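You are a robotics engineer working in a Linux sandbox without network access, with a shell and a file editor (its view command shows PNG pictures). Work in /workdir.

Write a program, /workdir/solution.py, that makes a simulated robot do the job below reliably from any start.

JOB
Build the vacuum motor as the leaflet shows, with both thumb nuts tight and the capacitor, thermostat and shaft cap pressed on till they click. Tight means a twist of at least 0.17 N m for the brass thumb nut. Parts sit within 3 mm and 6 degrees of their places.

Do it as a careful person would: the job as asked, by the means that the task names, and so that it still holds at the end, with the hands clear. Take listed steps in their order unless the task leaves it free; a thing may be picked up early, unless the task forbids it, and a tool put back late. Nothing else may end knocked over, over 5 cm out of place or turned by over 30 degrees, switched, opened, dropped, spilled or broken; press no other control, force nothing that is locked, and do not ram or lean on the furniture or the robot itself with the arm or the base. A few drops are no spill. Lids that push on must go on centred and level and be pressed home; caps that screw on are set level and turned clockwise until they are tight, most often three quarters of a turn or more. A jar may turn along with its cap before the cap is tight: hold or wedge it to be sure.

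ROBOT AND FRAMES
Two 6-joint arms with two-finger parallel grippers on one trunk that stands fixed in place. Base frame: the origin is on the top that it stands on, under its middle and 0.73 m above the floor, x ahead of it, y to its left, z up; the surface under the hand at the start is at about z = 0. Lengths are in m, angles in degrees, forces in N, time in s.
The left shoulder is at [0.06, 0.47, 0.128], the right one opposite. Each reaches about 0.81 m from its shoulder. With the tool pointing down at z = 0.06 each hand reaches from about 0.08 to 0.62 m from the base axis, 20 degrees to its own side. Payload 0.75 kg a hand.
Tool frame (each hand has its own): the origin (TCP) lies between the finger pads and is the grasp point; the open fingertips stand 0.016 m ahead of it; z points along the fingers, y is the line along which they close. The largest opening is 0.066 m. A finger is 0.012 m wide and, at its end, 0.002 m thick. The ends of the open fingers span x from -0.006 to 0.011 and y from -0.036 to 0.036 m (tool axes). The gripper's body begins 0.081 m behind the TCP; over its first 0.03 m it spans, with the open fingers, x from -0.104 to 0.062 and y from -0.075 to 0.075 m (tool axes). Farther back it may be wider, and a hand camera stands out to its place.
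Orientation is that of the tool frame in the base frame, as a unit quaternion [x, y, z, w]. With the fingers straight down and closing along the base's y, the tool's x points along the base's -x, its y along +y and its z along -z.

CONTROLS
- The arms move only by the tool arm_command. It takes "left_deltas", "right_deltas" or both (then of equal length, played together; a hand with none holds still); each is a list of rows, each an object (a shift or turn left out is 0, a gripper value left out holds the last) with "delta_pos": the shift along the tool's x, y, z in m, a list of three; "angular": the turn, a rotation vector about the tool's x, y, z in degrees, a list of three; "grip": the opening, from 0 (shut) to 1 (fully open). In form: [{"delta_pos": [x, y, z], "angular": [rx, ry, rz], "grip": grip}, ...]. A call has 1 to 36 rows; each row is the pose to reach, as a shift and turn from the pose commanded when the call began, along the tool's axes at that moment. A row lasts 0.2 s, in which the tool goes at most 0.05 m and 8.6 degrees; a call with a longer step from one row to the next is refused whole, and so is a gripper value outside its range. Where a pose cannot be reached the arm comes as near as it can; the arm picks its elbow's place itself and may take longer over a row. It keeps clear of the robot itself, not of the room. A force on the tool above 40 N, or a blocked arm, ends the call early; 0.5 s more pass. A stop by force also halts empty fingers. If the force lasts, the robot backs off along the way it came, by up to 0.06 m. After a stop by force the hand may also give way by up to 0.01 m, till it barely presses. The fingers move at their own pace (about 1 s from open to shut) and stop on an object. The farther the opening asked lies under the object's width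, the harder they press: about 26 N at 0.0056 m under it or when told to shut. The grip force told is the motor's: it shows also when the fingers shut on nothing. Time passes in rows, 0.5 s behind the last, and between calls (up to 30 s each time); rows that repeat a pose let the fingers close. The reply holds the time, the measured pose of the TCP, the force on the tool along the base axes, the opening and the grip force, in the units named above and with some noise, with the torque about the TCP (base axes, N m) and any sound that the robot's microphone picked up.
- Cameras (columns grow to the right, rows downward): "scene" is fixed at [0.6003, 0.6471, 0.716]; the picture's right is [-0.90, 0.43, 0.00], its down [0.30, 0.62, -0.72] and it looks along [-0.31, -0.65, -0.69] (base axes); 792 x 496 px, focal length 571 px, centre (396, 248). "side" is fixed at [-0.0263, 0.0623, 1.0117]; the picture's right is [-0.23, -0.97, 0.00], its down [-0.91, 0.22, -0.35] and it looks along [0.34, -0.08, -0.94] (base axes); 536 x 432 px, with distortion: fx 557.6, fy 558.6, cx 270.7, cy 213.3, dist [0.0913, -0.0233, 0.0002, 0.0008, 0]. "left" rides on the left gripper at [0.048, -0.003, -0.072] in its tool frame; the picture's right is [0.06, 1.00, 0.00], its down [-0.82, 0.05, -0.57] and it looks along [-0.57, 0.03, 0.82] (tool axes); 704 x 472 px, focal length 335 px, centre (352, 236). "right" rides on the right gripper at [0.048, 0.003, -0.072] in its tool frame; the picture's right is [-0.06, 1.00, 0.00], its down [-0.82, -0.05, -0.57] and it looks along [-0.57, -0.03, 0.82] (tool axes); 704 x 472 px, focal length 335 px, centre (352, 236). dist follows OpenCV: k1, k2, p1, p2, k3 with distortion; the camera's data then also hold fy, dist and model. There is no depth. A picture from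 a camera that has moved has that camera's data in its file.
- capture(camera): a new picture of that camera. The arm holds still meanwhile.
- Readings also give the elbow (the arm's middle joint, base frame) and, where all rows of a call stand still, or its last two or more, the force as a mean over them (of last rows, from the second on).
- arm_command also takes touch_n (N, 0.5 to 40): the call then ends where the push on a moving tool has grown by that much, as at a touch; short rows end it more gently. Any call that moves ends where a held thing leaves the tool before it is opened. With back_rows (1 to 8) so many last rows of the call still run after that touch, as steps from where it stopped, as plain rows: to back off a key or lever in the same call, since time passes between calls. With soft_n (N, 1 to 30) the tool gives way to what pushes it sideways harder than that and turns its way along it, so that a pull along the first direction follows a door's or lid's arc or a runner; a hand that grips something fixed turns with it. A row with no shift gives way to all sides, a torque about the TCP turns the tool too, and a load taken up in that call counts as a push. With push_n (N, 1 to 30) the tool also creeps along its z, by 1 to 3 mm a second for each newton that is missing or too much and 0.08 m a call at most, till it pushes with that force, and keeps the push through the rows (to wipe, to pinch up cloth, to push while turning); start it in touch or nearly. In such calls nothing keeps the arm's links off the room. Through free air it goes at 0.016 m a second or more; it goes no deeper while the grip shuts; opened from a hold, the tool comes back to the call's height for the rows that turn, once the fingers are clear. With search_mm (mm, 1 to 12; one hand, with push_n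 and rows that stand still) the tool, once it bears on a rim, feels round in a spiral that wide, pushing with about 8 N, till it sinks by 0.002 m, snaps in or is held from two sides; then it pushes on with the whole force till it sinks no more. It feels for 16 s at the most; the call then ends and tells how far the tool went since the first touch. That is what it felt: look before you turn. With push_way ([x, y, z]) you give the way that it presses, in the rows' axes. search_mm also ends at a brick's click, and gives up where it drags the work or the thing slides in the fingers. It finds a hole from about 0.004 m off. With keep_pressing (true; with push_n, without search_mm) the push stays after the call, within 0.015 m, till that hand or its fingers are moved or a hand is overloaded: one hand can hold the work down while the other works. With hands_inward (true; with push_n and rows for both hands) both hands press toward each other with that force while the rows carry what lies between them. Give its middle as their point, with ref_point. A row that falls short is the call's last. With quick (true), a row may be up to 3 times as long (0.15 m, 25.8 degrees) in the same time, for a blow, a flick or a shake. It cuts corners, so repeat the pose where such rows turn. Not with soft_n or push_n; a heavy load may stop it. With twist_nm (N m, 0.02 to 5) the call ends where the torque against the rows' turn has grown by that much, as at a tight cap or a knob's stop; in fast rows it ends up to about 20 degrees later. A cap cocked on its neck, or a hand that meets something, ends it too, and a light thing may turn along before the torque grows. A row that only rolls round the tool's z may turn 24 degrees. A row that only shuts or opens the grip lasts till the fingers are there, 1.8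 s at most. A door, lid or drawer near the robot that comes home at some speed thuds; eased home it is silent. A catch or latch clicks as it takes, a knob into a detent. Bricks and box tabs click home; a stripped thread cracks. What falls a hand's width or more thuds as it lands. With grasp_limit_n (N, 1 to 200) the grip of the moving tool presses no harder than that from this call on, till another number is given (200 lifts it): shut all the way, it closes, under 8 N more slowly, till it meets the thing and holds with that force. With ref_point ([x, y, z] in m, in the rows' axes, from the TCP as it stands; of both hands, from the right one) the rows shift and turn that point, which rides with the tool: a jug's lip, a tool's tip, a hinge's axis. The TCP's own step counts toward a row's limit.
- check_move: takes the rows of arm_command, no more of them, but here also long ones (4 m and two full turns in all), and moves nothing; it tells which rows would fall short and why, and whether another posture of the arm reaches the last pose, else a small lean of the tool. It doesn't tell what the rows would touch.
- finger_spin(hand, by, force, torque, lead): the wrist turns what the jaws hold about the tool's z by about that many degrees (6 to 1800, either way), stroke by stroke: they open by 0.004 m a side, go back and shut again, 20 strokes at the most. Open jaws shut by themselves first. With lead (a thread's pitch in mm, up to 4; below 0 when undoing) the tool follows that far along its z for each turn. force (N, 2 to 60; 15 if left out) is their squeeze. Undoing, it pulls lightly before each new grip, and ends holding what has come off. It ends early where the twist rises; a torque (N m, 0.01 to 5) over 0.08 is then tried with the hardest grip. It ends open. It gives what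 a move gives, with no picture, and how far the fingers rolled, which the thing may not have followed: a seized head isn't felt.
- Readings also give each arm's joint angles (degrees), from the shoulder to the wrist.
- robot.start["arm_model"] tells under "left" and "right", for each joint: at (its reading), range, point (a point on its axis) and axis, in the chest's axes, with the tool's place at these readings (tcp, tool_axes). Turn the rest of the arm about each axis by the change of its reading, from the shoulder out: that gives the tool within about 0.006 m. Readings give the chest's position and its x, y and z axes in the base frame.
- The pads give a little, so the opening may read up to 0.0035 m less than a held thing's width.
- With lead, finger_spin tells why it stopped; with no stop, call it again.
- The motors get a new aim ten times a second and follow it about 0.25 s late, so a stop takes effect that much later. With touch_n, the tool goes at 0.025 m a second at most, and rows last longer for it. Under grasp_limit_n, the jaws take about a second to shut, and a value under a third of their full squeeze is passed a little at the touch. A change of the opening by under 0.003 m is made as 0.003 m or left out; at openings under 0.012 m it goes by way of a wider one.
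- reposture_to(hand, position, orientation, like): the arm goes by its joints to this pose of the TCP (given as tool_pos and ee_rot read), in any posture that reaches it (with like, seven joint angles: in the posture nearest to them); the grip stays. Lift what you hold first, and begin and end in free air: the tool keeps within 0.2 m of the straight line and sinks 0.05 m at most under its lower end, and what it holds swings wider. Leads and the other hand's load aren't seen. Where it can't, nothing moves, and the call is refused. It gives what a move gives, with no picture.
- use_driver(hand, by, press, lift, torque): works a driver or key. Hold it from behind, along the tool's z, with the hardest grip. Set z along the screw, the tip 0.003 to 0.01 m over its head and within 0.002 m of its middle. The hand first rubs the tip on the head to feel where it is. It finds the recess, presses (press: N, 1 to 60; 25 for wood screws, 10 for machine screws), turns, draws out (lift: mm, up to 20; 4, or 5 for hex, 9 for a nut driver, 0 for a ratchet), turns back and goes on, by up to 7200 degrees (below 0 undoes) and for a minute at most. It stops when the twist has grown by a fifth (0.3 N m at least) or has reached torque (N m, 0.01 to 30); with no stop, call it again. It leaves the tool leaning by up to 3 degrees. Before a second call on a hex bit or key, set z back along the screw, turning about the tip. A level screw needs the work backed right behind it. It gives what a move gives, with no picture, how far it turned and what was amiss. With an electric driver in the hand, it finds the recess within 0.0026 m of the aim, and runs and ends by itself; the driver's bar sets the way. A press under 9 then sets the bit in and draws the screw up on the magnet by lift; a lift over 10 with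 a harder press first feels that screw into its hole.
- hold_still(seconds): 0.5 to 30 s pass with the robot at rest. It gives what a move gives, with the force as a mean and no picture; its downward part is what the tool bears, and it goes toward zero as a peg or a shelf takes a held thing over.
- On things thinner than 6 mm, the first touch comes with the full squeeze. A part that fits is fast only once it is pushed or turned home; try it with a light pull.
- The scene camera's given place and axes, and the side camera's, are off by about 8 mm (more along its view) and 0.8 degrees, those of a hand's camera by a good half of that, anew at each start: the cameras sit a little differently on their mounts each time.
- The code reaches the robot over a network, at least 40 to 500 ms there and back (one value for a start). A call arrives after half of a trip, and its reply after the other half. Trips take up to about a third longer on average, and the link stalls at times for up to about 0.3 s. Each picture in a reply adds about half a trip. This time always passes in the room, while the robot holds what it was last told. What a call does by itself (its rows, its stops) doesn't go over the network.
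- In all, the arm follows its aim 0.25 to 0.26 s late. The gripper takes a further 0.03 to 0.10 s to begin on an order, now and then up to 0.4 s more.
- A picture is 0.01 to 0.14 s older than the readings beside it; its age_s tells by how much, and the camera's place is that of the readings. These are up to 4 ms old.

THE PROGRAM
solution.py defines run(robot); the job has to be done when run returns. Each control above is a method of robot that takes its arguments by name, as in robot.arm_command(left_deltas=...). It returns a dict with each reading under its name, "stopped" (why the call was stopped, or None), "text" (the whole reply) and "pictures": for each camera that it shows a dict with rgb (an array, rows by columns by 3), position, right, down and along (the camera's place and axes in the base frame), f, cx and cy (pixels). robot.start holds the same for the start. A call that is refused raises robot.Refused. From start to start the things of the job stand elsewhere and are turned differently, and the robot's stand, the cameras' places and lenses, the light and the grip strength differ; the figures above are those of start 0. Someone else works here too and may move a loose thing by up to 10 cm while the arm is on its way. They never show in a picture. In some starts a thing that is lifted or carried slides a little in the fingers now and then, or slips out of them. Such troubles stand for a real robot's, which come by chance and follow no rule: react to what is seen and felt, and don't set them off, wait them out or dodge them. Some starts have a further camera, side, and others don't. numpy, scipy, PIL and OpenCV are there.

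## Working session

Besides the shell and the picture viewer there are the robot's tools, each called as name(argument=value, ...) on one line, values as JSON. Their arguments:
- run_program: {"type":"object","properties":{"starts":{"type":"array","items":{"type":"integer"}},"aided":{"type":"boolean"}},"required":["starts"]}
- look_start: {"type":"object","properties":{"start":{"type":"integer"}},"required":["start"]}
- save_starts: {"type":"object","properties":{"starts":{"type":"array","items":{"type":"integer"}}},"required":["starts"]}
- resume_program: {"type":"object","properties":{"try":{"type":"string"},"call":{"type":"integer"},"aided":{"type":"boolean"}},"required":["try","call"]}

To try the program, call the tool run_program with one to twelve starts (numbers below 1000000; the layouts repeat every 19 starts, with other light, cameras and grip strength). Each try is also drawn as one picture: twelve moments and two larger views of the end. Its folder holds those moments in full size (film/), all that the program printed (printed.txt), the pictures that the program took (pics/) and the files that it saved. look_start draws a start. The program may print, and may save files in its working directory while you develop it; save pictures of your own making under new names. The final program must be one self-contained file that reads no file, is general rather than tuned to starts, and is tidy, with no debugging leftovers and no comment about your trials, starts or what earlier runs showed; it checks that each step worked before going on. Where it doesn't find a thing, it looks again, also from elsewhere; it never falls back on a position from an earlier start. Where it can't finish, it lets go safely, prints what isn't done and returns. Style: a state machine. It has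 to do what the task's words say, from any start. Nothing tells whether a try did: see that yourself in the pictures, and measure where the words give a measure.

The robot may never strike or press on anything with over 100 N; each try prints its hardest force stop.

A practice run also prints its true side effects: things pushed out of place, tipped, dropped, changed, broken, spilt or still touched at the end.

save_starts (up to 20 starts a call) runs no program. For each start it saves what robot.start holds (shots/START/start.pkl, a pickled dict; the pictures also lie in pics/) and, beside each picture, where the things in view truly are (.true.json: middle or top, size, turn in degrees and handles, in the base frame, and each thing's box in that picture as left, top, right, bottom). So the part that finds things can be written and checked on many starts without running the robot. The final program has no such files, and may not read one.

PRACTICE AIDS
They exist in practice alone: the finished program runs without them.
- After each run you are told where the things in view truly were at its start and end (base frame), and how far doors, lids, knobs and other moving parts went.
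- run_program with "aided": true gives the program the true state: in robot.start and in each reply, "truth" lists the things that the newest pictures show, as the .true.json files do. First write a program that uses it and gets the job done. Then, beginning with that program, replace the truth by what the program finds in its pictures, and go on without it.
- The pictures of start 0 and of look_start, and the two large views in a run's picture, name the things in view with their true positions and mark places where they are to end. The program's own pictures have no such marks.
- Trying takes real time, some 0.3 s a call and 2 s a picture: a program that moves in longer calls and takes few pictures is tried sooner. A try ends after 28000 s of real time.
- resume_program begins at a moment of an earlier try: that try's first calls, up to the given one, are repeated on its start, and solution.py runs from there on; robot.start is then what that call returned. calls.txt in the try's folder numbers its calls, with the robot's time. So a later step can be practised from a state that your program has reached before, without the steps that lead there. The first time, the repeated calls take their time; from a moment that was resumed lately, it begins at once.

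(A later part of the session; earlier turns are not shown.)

run_program(starts=[102,103,104,105,106,107,108,109,110,111,112,113])

```text
start 102: the program ran to its end; ended at 1852 s after 1024 calls; force stops 0; side effects: none; picture: runs/052_start102/film.png
truly, at the start (base frame, m): motor housing middle [0.27, 0.04, 0.092], turned -90.0 degrees; ball bearing middle [0.325, 0.27, 0.018], turned -177.0 degrees; ball bearing middle [0.187, -0.155, 0.018], turned -4.0 degrees; long steel spacer middle [0.125, 0.35, 0.016], turned 39.0 degrees; short nylon spacer middle [0.249, -0.172, 0.022], turned 64.0 degrees; long steel spacer middle [0.174, 0.254, 0.028], turned 173.0 degrees; short nylon spacer middle [0.194, -0.113, 0.022], turned -67.0 degrees; field coil middle [0.385, 0.404, 0.03], turned 134.0 degrees; armature middle [0.285, -0.096, 0.031], turned 96.0 degrees; brush plate middle [0.41, 0.255, 0.029], turned -90.0 degrees; carbon brush middle [0.451, 0.088, 0.021], turned -136.0 degrees; carbon brush middle [0.43, 0.0, 0.021], turned -77.0 degrees; end bracket middle [0.395, -0.121, 0.019], turned 77.0 degrees; cooling fan middle [0.392, -0.285, 0.024], turned 159.0 degrees; brass thumb nut middle [0.322, -0.284, 0.023], turned -96.0 degrees; brass thumb nut middle [0.322, -0.339, 0.023], turned -40.0 degrees
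truly, at the end (base frame, m): motor housing middle [0.272, 0.039, 0.092], turned -90.0 degrees; ball bearing middle [0.272, 0.039, 0.164], turned 155.0 degrees; long steel spacer middle [0.273, 0.0, 0.072], turned -64.0 degrees; short nylon spacer middle [0.273, 0.002, 0.142], turned 78.0 degrees; long steel spacer middle [0.272, 0.076, 0.072], turned -90.0 degrees; short nylon spacer middle [0.273, 0.077, 0.142], turned -57.0 degrees; field coil middle [0.273, 0.039, 0.099], turned 91.0 degrees; armature middle [0.273, 0.039, 0.124], turned 156.0 degrees; brush plate middle [0.273, 0.039, 0.127], turned -90.0 degrees; carbon brush middle [0.305, 0.04, 0.142], turned -90.0 degrees; carbon brush middle [0.241, 0.039, 0.142], turned 91.0 degrees; end bracket middle [0.273, 0.04, 0.159], turned 90.0 degrees; cooling fan middle [0.272, 0.039, 0.182], turned -135.0 degrees; brass thumb nut middle [0.272, 0.077, 0.169], turned -42.0 degrees; brass thumb nut middle [0.273, 0.001, 0.169], turned -2.0 degrees; red shaft cap middle [0.273, 0.039, 0.202], turned 113.0 degrees
The motor is built; the thumb nuts took 0.33 and 0.28 N m.
calls 1024 t 1851.7

start 103: the program ran to its end; ended at 1691 s after 1054 calls; force stops 0; side effects: none; picture: runs/052_start103/film.png
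truly, at the start (base frame, m): motor housing middle [0.32, -0.01, 0.092], turned -90.0 degrees; ball bearing middle [0.206, 0.114, 0.013], turned 90.0 degrees; ball bearing middle [0.205, -0.082, 0.012], turned -47.0 degrees; long steel spacer middle [0.182, 0.215, 0.016], turned 180.0 degrees; short nylon spacer middle [0.227, -0.2, 0.022], turned -149.0 degrees; long steel spacer middle [0.241, 0.176, 0.028], turned -11.0 degrees; short nylon spacer middle [0.23, -0.245, 0.022], turned 135.0 degrees; field coil middle [0.356, 0.303, 0.03], turned 95.0 degrees; armature middle [0.371, 0.19, 0.03], turned -128.0 degrees; brush plate middle [0.46, 0.205, 0.029], turned -90.0 degrees; carbon brush middle [0.433, -0.172, 0.021], turned 179.0 degrees; carbon brush middle [0.404, -0.233, 0.021], turned -163.0 degrees; end bracket middle [0.478, -0.066, 0.019], turned -92.0 degrees; cooling fan middle [0.414, -0.348, 0.024], turned 105.0 degrees; brass thumb nut middle [0.206, 0.064, 0.012], turned 170.0 degrees; brass thumb nut middle [0.278, -0.239, 0.023], turned 54.0 degrees
truly, at the end (base frame, m): motor housing middle [0.322, -0.011, 0.092], turned -90.0 degrees; ball bearing middle [0.322, -0.011, 0.164], turned -106.0 degrees; ball bearing middle [0.322, -0.011, 0.062], turned 141.0 degrees; long steel spacer middle [0.323, -0.049, 0.072], turned -140.0 degrees; short nylon spacer middle [0.322, 0.027, 0.142], turned -131.0 degrees; long steel spacer middle [0.322, 0.027, 0.072], turned 101.0 degrees; short nylon spacer middle [0.322, -0.049, 0.142], turned 134.0 degrees; field coil middle [0.322, -0.012, 0.099], turned 91.0 degrees; armature middle [0.322, -0.011, 0.124], turned 0.0 degrees; brush plate middle [0.323, -0.01, 0.127], turned -90.0 degrees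; carbon brush middle [0.29, -0.011, 0.142], turned 90.0 degrees; carbon brush middle [0.355, -0.01, 0.142], turned -90.0 degrees; end bracket middle [0.322, -0.01, 0.159], turned -90.0 degrees; cooling fan middle [0.322, -0.011, 0.182], turned 136.0 degrees; brass thumb nut middle [0.322, 0.027, 0.169], turned -153.0 degrees; brass thumb nut middle [0.322, -0.049, 0.169], turned 62.0 degrees
The motor is built; the thumb nuts took 0.28 and 0.28 N m.
calls 1054 t 1691.1

start 104: the program ran to its end; ended at 2034 s after 1079 calls; force stops 0; side effects: none; picture: runs/052_start104/film.png
truly, at the start (base frame, m): motor housing middle [0.32, 0.09, 0.092], turned -90.0 degrees; ball bearing middle [0.289, 0.218, 0.018], turned 167.0 degrees; ball bearing middle [0.203, 0.098, 0.012], turned -110.0 degrees; long steel spacer middle [0.185, 0.27, 0.016], turned 33.0 degrees; short nylon spacer middle [0.247, -0.05, 0.022], turned 12.0 degrees; long steel spacer middle [0.25, 0.408, 0.028], turned -87.0 degrees; short nylon spacer middle [0.375, -0.183, 0.022], turned -8.0 degrees; field coil middle [0.385, 0.451, 0.03], turned -58.0 degrees; armature middle [0.49, 0.197, 0.031], turned 164.0 degrees; brush plate middle [0.46, 0.305, 0.029], turned -90.0 degrees; carbon brush middle [0.464, 0.103, 0.021], turned -150.0 degrees; carbon brush middle [0.495, -0.117, 0.021], turned 170.0 degrees; end bracket middle [0.46, -0.008, 0.019], turned 93.0 degrees; cooling fan middle [0.44, -0.154, 0.024], turned -178.0 degrees; brass thumb nut middle [0.236, -0.085, 0.023], turned 90.0 degrees; brass thumb nut middle [0.419, -0.269, 0.023], turned -125.0 degrees
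truly, at the end (base frame, m): motor housing middle [0.32, 0.09, 0.092], turned -90.0 degrees; ball bearing middle [0.289, 0.218, 0.018], turned 167.0 degrees; ball bearing middle [0.32, 0.09, 0.062], turned -104.0 degrees; long steel spacer middle [0.321, 0.127, 0.072], turned 146.0 degrees; short nylon spacer middle [0.247, -0.05, 0.022], turned 12.0 degrees; long steel spacer middle [0.32, 0.051, 0.072], turned 40.0 degrees; short nylon spacer middle [0.375, -0.183, 0.022], turned -8.0 degrees; field coil middle [0.321, 0.089, 0.099], turned -89.0 degrees; armature middle [0.533, 0.199, 0.018], turned -2.0 degrees; brush plate middle [0.46, 0.305, 0.029], turned -90.0 degrees; carbon brush middle [0.464, 0.103, 0.021], turned -150.0 degrees; carbon brush middle [0.495, -0.117, 0.021], turned 170.0 degrees; end bracket middle [0.46, -0.008, 0.019], turned 93.0 degrees; cooling fan middle [0.44, -0.154, 0.024], turned -178.0 degrees; brass thumb nut middle [0.236, -0.085, 0.023], turned 90.0 degrees; brass thumb nut middle [0.419, -0.269, 0.023], turned -125.0 degrees
TROUBLE 349 armature grasp the part slipped
TROUBLE 434 armature choose the part was not found
TROUBLE 512 armature choose the part was not found
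TROUBLE 594 armature choose the part was not found
TROUBLE 676 armature choose the part was not found
TROUBLE 754 armature choose the part was not found
TROUBLE 832 armature choose the part was not found
TROUBLE 915 armature choose the part was not found
TROUBLE 997 armature choose the part was not found
TROUBLE 1077 armature choose the part was not found
Stopped, since the part was not found. Not fitted: armature, brush plate, brush, brush, nylon spacer, nylon spacer, end bracket, thumb nut, thumb nut, bearing, fan, shaft cap.
calls 1079 t 2034.3

start 105: the program ran to its end; ended at 1843 s after 1142 calls; force stops 0; side effects: none; picture: runs/052_start105/film.png
truly, at the start (base frame, m): motor housing middle [0.298, 0.053, 0.092], turned -89.0 degrees; ball bearing middle [0.191, 0.174, 0.018], turned 11.0 degrees; ball bearing middle [0.18, -0.172, 0.018], turned 92.0 degrees; long steel spacer middle [0.24, 0.204, 0.028], turned -155.0 degrees; short nylon spacer middle [0.349, -0.271, 0.022], turned -31.0 degrees; long steel spacer middle [0.149, 0.278, 0.008], turned -90.0 degrees; short nylon spacer middle [0.222, -0.158, 0.022], turned 138.0 degrees; field coil middle [0.313, 0.357, 0.03], turned -93.0 degrees; armature middle [0.322, 0.249, 0.031], turned 61.0 degrees; brush plate middle [0.41, 0.255, 0.029], turned -90.0 degrees; carbon brush middle [0.349, -0.17, 0.021], turned 151.0 degrees; carbon brush middle [0.333, -0.062, 0.021], turned -158.0 degrees; end bracket middle [0.425, -0.045, 0.019], turned -105.0 degrees; cooling fan middle [0.444, -0.211, 0.024], turned -98.0 degrees; brass thumb nut middle [0.411, -0.294, 0.023], turned -9.0 degrees; brass thumb nut middle [0.195, -0.228, 0.023], turned 121.0 degrees
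truly, at the end (base frame, m): motor housing middle [0.3, 0.053, 0.092], turned -90.0 degrees; ball bearing middle [0.3, 0.053, 0.062], turned 179.0 degrees; ball bearing middle [0.3, 0.053, 0.164], turned 90.0 degrees; long steel spacer middle [0.299, 0.091, 0.072], turned 101.0 degrees; short nylon spacer middle [0.3, 0.015, 0.142], turned 5.0 degrees; long steel spacer middle [0.299, 0.014, 0.072], turned -66.0 degrees; short nylon spacer middle [0.299, 0.091, 0.142], turned 161.0 degrees; field coil middle [0.3, 0.052, 0.099], turned -90.0 degrees; armature middle [0.3, 0.053, 0.124], turned -43.0 degrees; brush plate middle [0.3, 0.052, 0.127], turned -90.0 degrees; carbon brush middle [0.333, 0.052, 0.142], turned -91.0 degrees; carbon brush middle [0.269, 0.052, 0.142], turned 91.0 degrees; end bracket middle [0.3, 0.053, 0.159], turned -90.0 degrees; cooling fan middle [0.3, 0.052, 0.182], turned -87.0 degrees; brass thumb nut middle [0.3, 0.015, 0.169], turned 1.0 degrees; brass thumb nut middle [0.3, 0.091, 0.169], turned 155.0 degrees
TROUBLE 1070 shaft cap approach the part is not where it was
The motor is built; the thumb nuts took 0.31 and 0.35 N m.
calls 1142 t 1843.0

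start 106: the program ran to its end; ended at 2446 s after 1346 calls; force stops 0; side effects: none; picture: runs/052_start106/film.png
truly, at the start (base frame, m): motor housing middle [0.27, 0.04, 0.092], turned -90.0 degrees; ball bearing middle [0.158, 0.048, 0.013], turned 121.0 degrees; ball bearing middle [0.17, -0.179, 0.018], turned -17.0 degrees; long steel spacer middle [0.119, 0.23, 0.016], turned -35.0 degrees; short nylon spacer middle [0.337, -0.284, 0.022], turned 54.0 degrees; long steel spacer middle [0.279, 0.429, 0.016], turned -170.0 degrees; short nylon spacer middle [0.215, -0.152, 0.022], turned 176.0 degrees; field coil middle [0.389, 0.41, 0.03], turned -27.0 degrees; armature middle [0.421, 0.039, 0.03], turned 18.0 degrees; brush plate middle [0.416, 0.264, 0.029], turned 92.0 degrees; carbon brush middle [0.331, -0.115, 0.021], turned 14.0 degrees; carbon brush middle [0.449, -0.085, 0.021], turned -42.0 degrees; end bracket middle [0.385, -0.11, 0.019], turned -90.0 degrees; cooling fan middle [0.366, -0.208, 0.024], turned 12.0 degrees; brass thumb nut middle [0.215, -0.198, 0.023], turned 175.0 degrees; brass thumb nut middle [0.401, -0.281, 0.023], turned 168.0 degrees
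truly, at the end (base frame, m): motor housing middle [0.271, 0.039, 0.092], turned -90.0 degrees; ball bearing middle [0.271, 0.039, 0.062], turned 116.0 degrees; ball bearing middle [0.271, 0.039, 0.164], turned -6.0 degrees; long steel spacer middle [0.271, 0.076, 0.072], turned -114.0 degrees; short nylon spacer middle [0.27, 0.001, 0.142], turned 90.0 degrees; long steel spacer middle [0.27, 0.0, 0.072], turned 98.0 degrees; short nylon spacer middle [0.271, 0.076, 0.142], turned -167.0 degrees; field coil middle [0.271, 0.038, 0.099], turned -90.0 degrees; armature middle [0.271, 0.039, 0.124], turned 170.0 degrees; brush plate middle [0.27, 0.038, 0.127], turned 89.0 degrees; carbon brush middle [0.238, 0.039, 0.142], turned 89.0 degrees; carbon brush middle [0.302, 0.038, 0.142], turned -91.0 degrees; end bracket middle [0.271, 0.039, 0.159], turned -91.0 degrees; cooling fan middle [0.271, 0.039, 0.182], turned 47.0 degrees; brass thumb nut middle [0.271, 0.077, 0.169], turned 152.0 degrees; brass thumb nut middle [0.27, 0.001, 0.169], turned -172.0 degrees
TROUBLE 258 bearing insert the part does not go in
TROUBLE 413 bearing insert the part does not go in
The motor is built; the thumb nuts took 0.30 and 0.32 N m.
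calls 1346 t 2445.4

start 107: the program ran to its end; ended at 1790 s after 1025 calls; force stops 0; side effects: none; picture: runs/052_start107/film.png
truly, at the start (base frame, m): motor housing middle [0.32, -0.01, 0.092], turned -90.0 degrees; ball bearing middle [0.193, -0.014, 0.006], turned -62.0 degrees; ball bearing middle [0.208, -0.139, 0.013], turned 110.0 degrees; long steel spacer middle [0.246, 0.253, 0.028], turned 127.0 degrees; short nylon spacer middle [0.329, -0.404, 0.01], turned 86.0 degrees; long steel spacer middle [0.192, 0.364, 0.016], turned 12.0 degrees; short nylon spacer middle [0.496, -0.313, 0.022], turned 179.0 degrees; field coil middle [0.448, 0.326, 0.03], turned 163.0 degrees; armature middle [0.456, 0.011, 0.031], turned -169.0 degrees; brush plate middle [0.451, 0.174, 0.029], turned -97.0 degrees; carbon brush middle [0.318, 0.19, 0.021], turned 124.0 degrees; carbon brush middle [0.377, -0.227, 0.021], turned -9.0 degrees; end bracket middle [0.468, -0.125, 0.019], turned 92.0 degrees; cooling fan middle [0.402, -0.4, 0.02], turned 173.0 degrees; brass thumb nut middle [0.476, -0.268, 0.023], turned 161.0 degrees; brass thumb nut middle [0.376, -0.288, 0.023], turned -132.0 degrees
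truly, at the end (base frame, m): motor housing middle [0.321, -0.009, 0.092], turned -90.0 degrees; ball bearing middle [0.32, -0.009, 0.062], turned -105.0 degrees; ball bearing middle [0.32, -0.01, 0.164], turned -8.0 degrees; long steel spacer middle [0.321, 0.028, 0.072], turned -136.0 degrees; short nylon spacer middle [0.32, -0.047, 0.142], turned -166.0 degrees; long steel spacer middle [0.319, -0.047, 0.072], turned 156.0 degrees; short nylon spacer middle [0.321, 0.029, 0.142], turned -116.0 degrees; field coil middle [0.32, -0.008, 0.099], turned 89.0 degrees; armature middle [0.32, -0.009, 0.124], turned 64.0 degrees; brush plate middle [0.321, -0.009, 0.127], turned -91.0 degrees; carbon brush middle [0.289, -0.009, 0.142], turned 89.0 degrees; carbon brush middle [0.353, -0.01, 0.142], turned -91.0 degrees; end bracket middle [0.32, -0.01, 0.159], turned 88.0 degrees; cooling fan middle [0.32, -0.01, 0.182], turned -47.0 degrees; brass thumb nut middle [0.32, -0.047, 0.169], turned -165.0 degrees; brass thumb nut middle [0.321, 0.029, 0.169], turned -68.0 degrees
The motor is built; the thumb nuts took 0.29 and 0.28 N m.
calls 1025 t 1790.0

start 108: the program ran to its end; ended at 2286 s after 1209 calls; force stops 0; side effects: none; picture: runs/052_start108/film.png
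truly, at the start (base frame, m): motor housing middle [0.27, 0.04, 0.092], turned -90.0 degrees; ball bearing middle [0.156, 0.128, 0.013], turned -24.0 degrees; ball bearing middle [0.258, 0.15, 0.018], turned -54.0 degrees; long steel spacer middle [0.219, 0.43, 0.016], turned 118.0 degrees; short nylon spacer middle [0.344, -0.208, 0.022], turned 139.0 degrees; long steel spacer middle [0.148, 0.34, 0.016], turned -47.0 degrees; short nylon spacer middle [0.307, -0.353, 0.008], turned 176.0 degrees; field coil middle [0.431, 0.356, 0.03], turned -179.0 degrees; armature middle [0.384, 0.161, 0.03], turned -162.0 degrees; brush plate middle [0.41, 0.255, 0.029], turned -90.0 degrees; carbon brush middle [0.274, -0.179, 0.021], turned 111.0 degrees; carbon brush middle [0.355, -0.098, 0.021], turned 17.0 degrees; end bracket middle [0.425, -0.036, 0.019], turned 74.0 degrees; cooling fan middle [0.373, -0.289, 0.024], turned -163.0 degrees; brass thumb nut middle [0.119, -0.102, 0.011], turned -46.0 degrees; brass thumb nut middle [0.261, -0.137, 0.023], turned -100.0 degrees
truly, at the end (base frame, m): motor housing middle [0.272, 0.042, 0.092], turned -90.0 degrees; ball bearing middle [0.272, 0.041, 0.164], turned 93.0 degrees; ball bearing middle [0.272, 0.042, 0.062], turned -126.0 degrees; long steel spacer middle [0.272, 0.003, 0.072], turned 11.0 degrees; short nylon spacer middle [0.271, 0.079, 0.142], turned 172.0 degrees; long steel spacer middle [0.272, 0.079, 0.072], turned 38.0 degrees; short nylon spacer middle [0.272, 0.003, 0.142], turned 164.0 degrees; field coil middle [0.272, 0.041, 0.099], turned 91.0 degrees; armature middle [0.272, 0.042, 0.124], turned -1.0 degrees; brush plate middle [0.273, 0.042, 0.127], turned -90.0 degrees; carbon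 brush middle [0.305, 0.042, 0.142], turned -90.0 degrees; carbon brush middle [0.241, 0.042, 0.142], turned 90.0 degrees; end bracket middle [0.272, 0.042, 0.159], turned 90.0 degrees; cooling fan middle [0.272, 0.042, 0.182], turned -137.0 degrees; brass thumb nut middle [0.272, 0.004, 0.169], turned 51.0 degrees; brass thumb nut middle [0.272, 0.08, 0.169], turned -73.0 degrees
TROUBLE 239 steel spacer grasp the arm was stopped
The motor is built; the thumb nuts took 0.26 and 0.24 N m.
calls 1209 t 2285.7

start 109: the program ran to its end; ended at 2709 s after 1433 calls; force stops 0; side effects: none; picture: runs/052_start109/film.png
truly, at the start (base frame, m): motor housing middle [0.32, 0.04, 0.092], turned -90.0 degrees; ball bearing middle [0.229, 0.15, 0.018], turned -40.0 degrees; ball bearing middle [0.379, -0.255, 0.018], turned 65.0 degrees; long steel spacer middle [0.219, 0.359, 0.028], turned 8.0 degrees; short nylon spacer middle [0.461, -0.258, 0.022], turned -76.0 degrees; long steel spacer middle [0.236, 0.313, 0.028], turned -78.0 degrees; short nylon spacer middle [0.245, -0.166, 0.022], turned -143.0 degrees; field coil middle [0.391, 0.439, 0.025], turned 99.0 degrees; armature middle [0.482, 0.092, 0.03], turned 139.0 degrees; brush plate middle [0.377, 0.257, 0.029], turned -136.0 degrees; carbon brush middle [0.466, 0.002, 0.021], turned -155.0 degrees; carbon brush middle [0.371, -0.175, 0.021], turned 152.0 degrees; end bracket middle [0.485, -0.16, 0.019], turned 82.0 degrees; cooling fan middle [0.321, -0.354, 0.017], turned -108.0 degrees; brass thumb nut middle [0.243, -0.083, 0.023], turned -163.0 degrees; brass thumb nut middle [0.407, -0.337, 0.023], turned -38.0 degrees
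truly, at the end (base frame, m): motor housing middle [0.322, 0.04, 0.092], turned -91.0 degrees; ball bearing middle [0.322, 0.04, 0.062], turned 105.0 degrees; ball bearing middle [0.322, 0.04, 0.164], turned 99.0 degrees; long steel spacer middle [0.321, 0.002, 0.072], turned 141.0 degrees; short nylon spacer middle [0.321, 0.002, 0.142], turned -32.0 degrees; long steel spacer middle [0.323, 0.078, 0.072], turned 13.0 degrees; short nylon spacer middle [0.323, 0.077, 0.142], turned -149.0 degrees; field coil middle [0.322, 0.039, 0.099], turned 89.0 degrees; armature middle [0.322, 0.04, 0.124], turned -25.0 degrees; brush plate middle [0.322, 0.04, 0.127], turned -91.0 degrees; carbon brush middle [0.29, 0.041, 0.142], turned 89.0 degrees; carbon brush middle [0.354, 0.039, 0.142], turned -91.0 degrees; end bracket middle [0.322, 0.04, 0.159], turned 88.0 degrees; cooling fan middle [0.322, 0.04, 0.182], turned 43.0 degrees; brass thumb nut middle [0.323, 0.078, 0.169], turned -139.0 degrees; brass thumb nut middle [0.322, 0.002, 0.169], turned 4.0 degrees
TROUBLE 278 field coil bring the part slipped
TROUBLE 331 field coil grasp the part is not in the fingers
TROUBLE 395 field coil grasp the part is not in the fingers
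TROUBLE 459 field coil grasp the part is not in the fingers
TROUBLE 523 field coil grasp the part is not in the fingers
TROUBLE 758 brush approach the part is not where it was
The motor is built; the thumb nuts took 0.30 and 0.29 N m.
calls 1433 t 2708.9

start 110: the program ran to its end; ended at 2148 s after 1201 calls; force stops 0; side effects: none; picture: runs/052_start110/film.png
truly, at the start (base frame, m): motor housing middle [0.339, -0.004, 0.092], turned 139.0 degrees; ball bearing middle [0.174, -0.152, 0.018], turned -74.0 degrees; ball bearing middle [0.17, -0.207, 0.018], turned 110.0 degrees; long steel spacer middle [0.249, 0.303, 0.028], turned -97.0 degrees; short nylon spacer middle [0.221, -0.05, 0.022], turned -93.0 degrees; long steel spacer middle [0.193, 0.362, 0.028], turned -180.0 degrees; short nylon spacer middle [0.345, -0.291, 0.022], turned -138.0 degrees; field coil middle [0.31, 0.265, 0.03], turned -90.0 degrees; armature middle [0.274, 0.122, 0.031], turned -6.0 degrees; brush plate middle [0.41, 0.205, 0.029], turned -90.0 degrees; carbon brush middle [0.281, -0.135, 0.021], turned 42.0 degrees; carbon brush middle [0.285, -0.19, 0.021], turned -90.0 degrees; end bracket middle [0.414, -0.201, 0.019], turned 29.0 degrees; cooling fan middle [0.271, -0.375, 0.024], turned 144.0 degrees; brass thumb nut middle [0.203, 0.021, 0.023], turned -70.0 degrees; brass thumb nut middle [0.125, -0.109, 0.011], turned 179.0 degrees
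truly, at the end (base frame, m): motor housing middle [0.341, -0.006, 0.092], turned 138.0 degrees; ball bearing middle [0.341, -0.007, 0.062], turned -26.0 degrees; ball bearing middle [0.342, -0.007, 0.164], turned 89.0 degrees; long steel spacer middle [0.369, -0.032, 0.072], turned -119.0 degrees; short nylon spacer middle [0.369, -0.032, 0.142], turned -59.0 degrees; long steel spacer middle [0.313, 0.019, 0.072], turned 43.0 degrees; short nylon spacer middle [0.314, 0.02, 0.142], turned -152.0 degrees; field coil middle [0.342, -0.007, 0.099], turned -42.0 degrees; armature middle [0.341, -0.007, 0.124], turned 50.0 degrees; brush plate middle [0.342, -0.006, 0.127], turned 138.0 degrees; carbon brush middle [0.363, 0.018, 0.142], turned -42.0 degrees; carbon brush middle [0.32, -0.03, 0.142], turned 138.0 degrees; end bracket middle [0.342, -0.007, 0.159], turned 137.0 degrees; cooling fan middle [0.342, -0.007, 0.182], turned -87.0 degrees; brass thumb nut middle [0.369, -0.032, 0.169], turned -80.0 degrees; brass thumb nut middle [0.313, 0.019, 0.169], turned 24.0 degrees
TROUBLE 625 end bracket bring the part slipped
The motor is built; the thumb nuts took 0.29 and 0.32 N m.
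calls 1201 t 2148.0

start 111: the program ran to its end; ended at 1624 s after 797 calls; force stops 0; side effects: none; picture: runs/052_start111/film.png
truly, at the start (base frame, m): motor housing middle [0.364, 0.051, 0.092], turned -177.0 degrees; ball bearing middle [0.249, -0.047, 0.018], turned -29.0 degrees; ball bearing middle [0.156, -0.015, 0.012], turned -123.0 degrees; long steel spacer middle [0.279, 0.397, 0.028], turned 59.0 degrees; short nylon spacer middle [0.24, 0.013, 0.022], turned -122.0 degrees; long steel spacer middle [0.141, 0.278, 0.016], turned -89.0 degrees; short nylon spacer middle [0.334, -0.267, 0.022], turned 173.0 degrees; field coil middle [0.31, 0.315, 0.03], turned -90.0 degrees; armature middle [0.279, 0.229, 0.031], turned -100.0 degrees; brush plate middle [0.41, 0.255, 0.029], turned -90.0 degrees; carbon brush middle [0.44, -0.071, 0.021], turned 177.0 degrees; carbon brush middle [0.316, -0.162, 0.021], turned 127.0 degrees; end bracket middle [0.385, -0.11, 0.019], turned -90.0 degrees; cooling fan middle [0.268, -0.28, 0.024], turned -163.0 degrees; brass thumb nut middle [0.374, -0.276, 0.023], turned -12.0 degrees; brass thumb nut middle [0.267, -0.335, 0.023], turned 177.0 degrees
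truly, at the end (base frame, m): motor housing middle [0.364, 0.051, 0.092], turned -177.0 degrees; ball bearing middle [0.364, 0.051, 0.062], turned -72.0 degrees; ball bearing middle [0.156, -0.015, 0.012], turned -124.0 degrees; long steel spacer middle [0.326, 0.049, 0.072], turned -89.0 degrees; short nylon spacer middle [0.24, 0.013, 0.022], turned -122.0 degrees; long steel spacer middle [0.402, 0.052, 0.072], turned 144.0 degrees; short nylon spacer middle [0.334, -0.267, 0.022], turned 173.0 degrees; field coil middle [0.364, 0.051, 0.099], turned 2.0 degrees; armature middle [0.364, 0.051, 0.124], turned 46.0 degrees; brush plate middle [0.313, 0.255, 0.029], turned -78.0 degrees; carbon brush middle [0.44, -0.071, 0.021], turned 177.0 degrees; carbon brush middle [0.316, -0.162, 0.021], turned 127.0 degrees; end bracket middle [0.385, -0.11, 0.019], turned -90.0 degrees; cooling fan middle [0.268, -0.28, 0.024], turned -163.0 degrees; brass thumb nut middle [0.374, -0.276, 0.023], turned -12.0 degrees; brass thumb nut middle [0.267, -0.335, 0.023], turned 177.0 degrees
TROUBLE 378 brush plate bring the part slipped
TROUBLE 425 brush plate plan no grasp was found
TROUBLE 473 brush plate study the part is not where it was
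TROUBLE 520 brush plate plan no grasp was found
TROUBLE 563 brush plate study the part is not where it was
TROUBLE 612 brush plate study the part is not where it was
TROUBLE 657 brush plate study the part is not where it was
TROUBLE 702 brush plate plan no grasp was found
TROUBLE 751 brush plate study the part is not where it was
TROUBLE 794 brush plate study the part is not where it was
Stopped, since the part is not where it was. Not fitted: brush plate, brush, brush, nylon spacer, nylon spacer, end bracket, thumb nut, thumb nut, bearing, fan, shaft cap.
calls 797 t 1623.8

start 112: the program ran to its end; ended at 1708 s after 1073 calls; force stops 0; side effects: none; picture: runs/052_start112/film.png
truly, at the start (base frame, m): motor housing middle [0.32, -0.01, 0.092], turned -90.0 degrees; ball bearing middle [0.354, 0.232, 0.018], turned -73.0 degrees; ball bearing middle [0.208, 0.013, 0.013], turned 95.0 degrees; long steel spacer middle [0.327, 0.363, 0.028], turned 124.0 degrees; short nylon spacer middle [0.237, -0.222, 0.022], turned 1.0 degrees; long steel spacer middle [0.265, 0.337, 0.028], turned -148.0 degrees; short nylon spacer middle [0.202, -0.116, 0.01], turned 32.0 degrees; field coil middle [0.429, 0.335, 0.03], turned -53.0 degrees; armature middle [0.324, 0.159, 0.031], turned -175.0 degrees; brush plate middle [0.46, 0.205, 0.029], turned -90.0 degrees; carbon brush middle [0.51, -0.201, 0.021], turned -174.0 degrees; carbon brush middle [0.453, -0.07, 0.021], turned 173.0 degrees; end bracket middle [0.456, 0.035, 0.019], turned -107.0 degrees; cooling fan middle [0.322, -0.386, 0.024], turned -178.0 degrees; brass thumb nut middle [0.269, -0.186, 0.023], turned -107.0 degrees; brass thumb nut middle [0.377, -0.243, 0.023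], turned 133.0 degrees
truly, at the end (base frame, m): motor housing middle [0.32, -0.01, 0.092], turned -90.0 degrees; ball bearing middle [0.32, -0.01, 0.164], turned -99.0 degrees; ball bearing middle [0.32, -0.01, 0.062], turned -74.0 degrees; long steel spacer middle [0.321, -0.049, 0.072], turned 68.0 degrees; short nylon spacer middle [0.321, -0.048, 0.142], turned -4.0 degrees; long steel spacer middle [0.319, 0.028, 0.072], turned 85.0 degrees; short nylon spacer middle [0.32, 0.027, 0.142], turned -16.0 degrees; field coil middle [0.32, -0.01, 0.099], turned -90.0 degrees; armature middle [0.32, -0.01, 0.124], turned -22.0 degrees; brush plate middle [0.32, -0.009, 0.127], turned -89.0 degrees; carbon brush middle [0.352, -0.009, 0.142], turned -89.0 degrees; carbon brush middle [0.288, -0.01, 0.142], turned 91.0 degrees; end bracket middle [0.321, -0.011, 0.159], turned -90.0 degrees; cooling fan middle [0.32, -0.01, 0.182], turned -135.0 degrees; brass thumb nut middle [0.32, 0.028, 0.169], turned -86.0 degrees; brass thumb nut middle [0.321, -0.048, 0.169], turned 151.0 degrees
The motor is built; the thumb nuts took 0.28 and 0.28 N m.
calls 1073 t 1707.7

start 113: the program ran to its end; ended at 2203 s after 1154 calls; force stops 0; side effects: none; picture: runs/052_start113/film.png
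truly, at the start (base frame, m): motor housing middle [0.32, 0.09, 0.092], turned -90.0 degrees; ball bearing middle [0.233, 0.23, 0.018], turned -117.0 degrees; ball bearing middle [0.381, -0.152, 0.018], turned -9.0 degrees; long steel spacer middle [0.204, 0.273, 0.016], turned -54.0 degrees; short nylon spacer middle [0.202, -0.176, 0.01], turned -2.0 degrees; long steel spacer middle [0.181, 0.33, 0.016], turned -133.0 degrees; short nylon spacer middle [0.392, -0.235, 0.022], turned -3.0 degrees; field coil middle [0.416, 0.466, 0.03], turned 126.0 degrees; armature middle [0.44, 0.068, 0.031], turned -138.0 degrees; brush plate middle [0.46, 0.305, 0.029], turned -90.0 degrees; carbon brush middle [0.331, -0.12, 0.021], turned 24.0 degrees; carbon brush middle [0.499, 0.05, 0.021], turned -12.0 degrees; end bracket middle [0.435, -0.06, 0.019], turned -90.0 degrees; cooling fan middle [0.463, -0.167, 0.024], turned -144.0 degrees; brass thumb nut middle [0.223, -0.116, 0.023], turned 67.0 degrees; brass thumb nut middle [0.324, -0.271, 0.023], turned -15.0 degrees
truly, at the end (base frame, m): motor housing middle [0.32, 0.09, 0.092], turned -91.0 degrees; ball bearing middle [0.32, 0.09, 0.062], turned -150.0 degrees; ball bearing middle [0.32, 0.089, 0.164], turned -83.0 degrees; long steel spacer middle [0.321, 0.127, 0.072], turned 66.0 degrees; short nylon spacer middle [0.321, 0.127, 0.142], turned -5.0 degrees; long steel spacer middle [0.319, 0.052, 0.072], turned 159.0 degrees; short nylon spacer middle [0.319, 0.053, 0.142], turned 14.0 degrees; field coil middle [0.32, 0.09, 0.099], turned 89.0 degrees; armature middle [0.32, 0.089, 0.124], turned -23.0 degrees; brush plate middle [0.321, 0.089, 0.127], turned -91.0 degrees; carbon brush middle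 [0.289, 0.09, 0.142], turned 89.0 degrees; carbon brush middle [0.353, 0.089, 0.142], turned -91.0 degrees; end bracket middle [0.32, 0.089, 0.159], turned -92.0 degrees; cooling fan middle [0.32, 0.089, 0.182], turned -1.0 degrees; brass thumb nut middle [0.321, 0.128, 0.169], turned 87.0 degrees; brass thumb nut middle [0.32, 0.052, 0.169], turned -12.0 degrees
The motor is built; the thumb nuts took 0.27 and 0.30 N m.
calls 1154 t 2202.4
```

```bash
cd /workdir; ls runs | tail -20; wc -l src/*; cat rec.py | head -40; cat off.py
```

```text
049_start94
049_start95
049_start96
049_start97
049_start98
049_start99
050_start93
051_start93
052_start102
052_start103
052_start104
052_start105
052_start106
052_start107
052_start108
052_start109
052_start110
052_start111
052_start112
052_start113
    91 src/10_geom.py
   237 src/20_shape.py
    69 src/30_parts.py
    80 src/35_kinds.py
   222 src/40_see.py
   320 src/50_arm.py
   265 src/60_scene.py
   343 src/65_spot.py
   177 src/70_plan.py
    46 src/75_steps.py
   230 src/80_track.py
   491 src/90_job.py
  2571 total
"pictures before each recovery of a clean run: rec.py RUN first last"
import cv2,glob,numpy as np,sys
from off import picfile
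rows=[]
for d in sorted(glob.glob(f'/workdir/runs/{sys.argv[1]}_*')):
    L=[l.split() for l in open(d+'/calls.txt')]
    rep=[int(l[0]) for l in L if l[3]=='reposture_to'][2::2]
    caps=[int(l[0]) for l in L if l[3]=='capture']
    for r in rep: rows.append((d,r,[c for c in caps if c<r][-4:]))
print(len(rows))
out=[]
for d,r,cs in rows[int(sys.argv[2]):int(sys.argv[3])]:
    ims=[]
    for c in cs:
        f=picfile(d,c);im=cv2.resize(cv2.imread(f+'.png'),(440,295),interpolation=cv2.INTER_AREA)
        cv2.putText(im,f"{d.split('_')[-1]} rec@{r} call {c} {f.split('_')[-1]}",(4,16),0,.55,(0,255,255),2);ims.append(im)
    out.append(np.hstack(ims))
cv2.imwrite(sys.argv[4],np.vstack(out))
"offline: load src+harness, restore a snapshot"
from dev import *
import sys,types
def boot(run,n):
    mod=types.ModuleType('sol');sys.modules['sol']=mod;g=mod.__dict__
    for f in sorted(glob.glob('/workdir/src/*.py'))+['/workdir/harness.py']: exec(compile(open(f).read(),f,'exec'),g)
    g['LOG']=lambda *a:print(*a)
    g['ROBOT']=types.SimpleNamespace(n=0,t=0)
    d=sorted(glob.glob(f'/workdir/runs/{run}*'))[0]
    job,state=g['unsnap'](f'{d}/snap/{n}.pkl',None);g['JOB']=job
    vars(job).setdefault('twists',[])
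    for a in job.arms: vars(a).setdefault('lag', np.zeros(6)); vars(a).setdefault('burden', 0); vars(a).setdefault('skew', np.zeros(6)); vars(a).setdefault('told', a.forward(a.joints))
    return mod,job,d
def picture(m,job,d,name,width=None):
    f=glob.glob(f'{d}/pics/{name}*.png')[0][:-4];a=job.arms['right' in f.split('/')[-1]]
    p=m.Picture(load(f),a);p.joints=a.backward(p.read@m.inverse(a.nominal_mount));p.width=width or a.width
    return a.mask_fingers(p)
def picfile(d,n):
    "the picture of call n"
    caps=[int(l.split()[0]) for l in open(d+'/calls.txt') if 'capture' in l]
    fs=[f for f in sorted(glob.glob(d+'/pics/*.png'),key=lambda f:int(f.split('/')[-1].split('_')[0])) if not f.split('/')[-1].startswith('000_')]
    return dict(zip(caps[::-1],fs[::-1]))[n][:-4]
def pic(m,job,d,n,width=None):
    f=picfile(d,n);a=job.arms['right' in f.split('/')[-1]]
    p=m.Picture(load(f),a);p.joints=a.backward(p.read@m.inverse(a.nominal_mount));p.width=width or a.width
    return a.mask_fingers(p)
def all_pics(m,job,d,upto):
    out=[]
    for f in sorted(glob.glob(d+'/pics/*.png')):
        k=int(f.split('/')[-1].split('_')[0])
        if 0<k<=upto:
            a=job.arms['right' in f.split('/')[-1]];p=m.Picture(load(f[:-4]),a);p.joints=a.backward(p.read@m.inverse(a.nominal_mount));p.width=.066;out.append(a.mask_fingers(p))
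    return out
```

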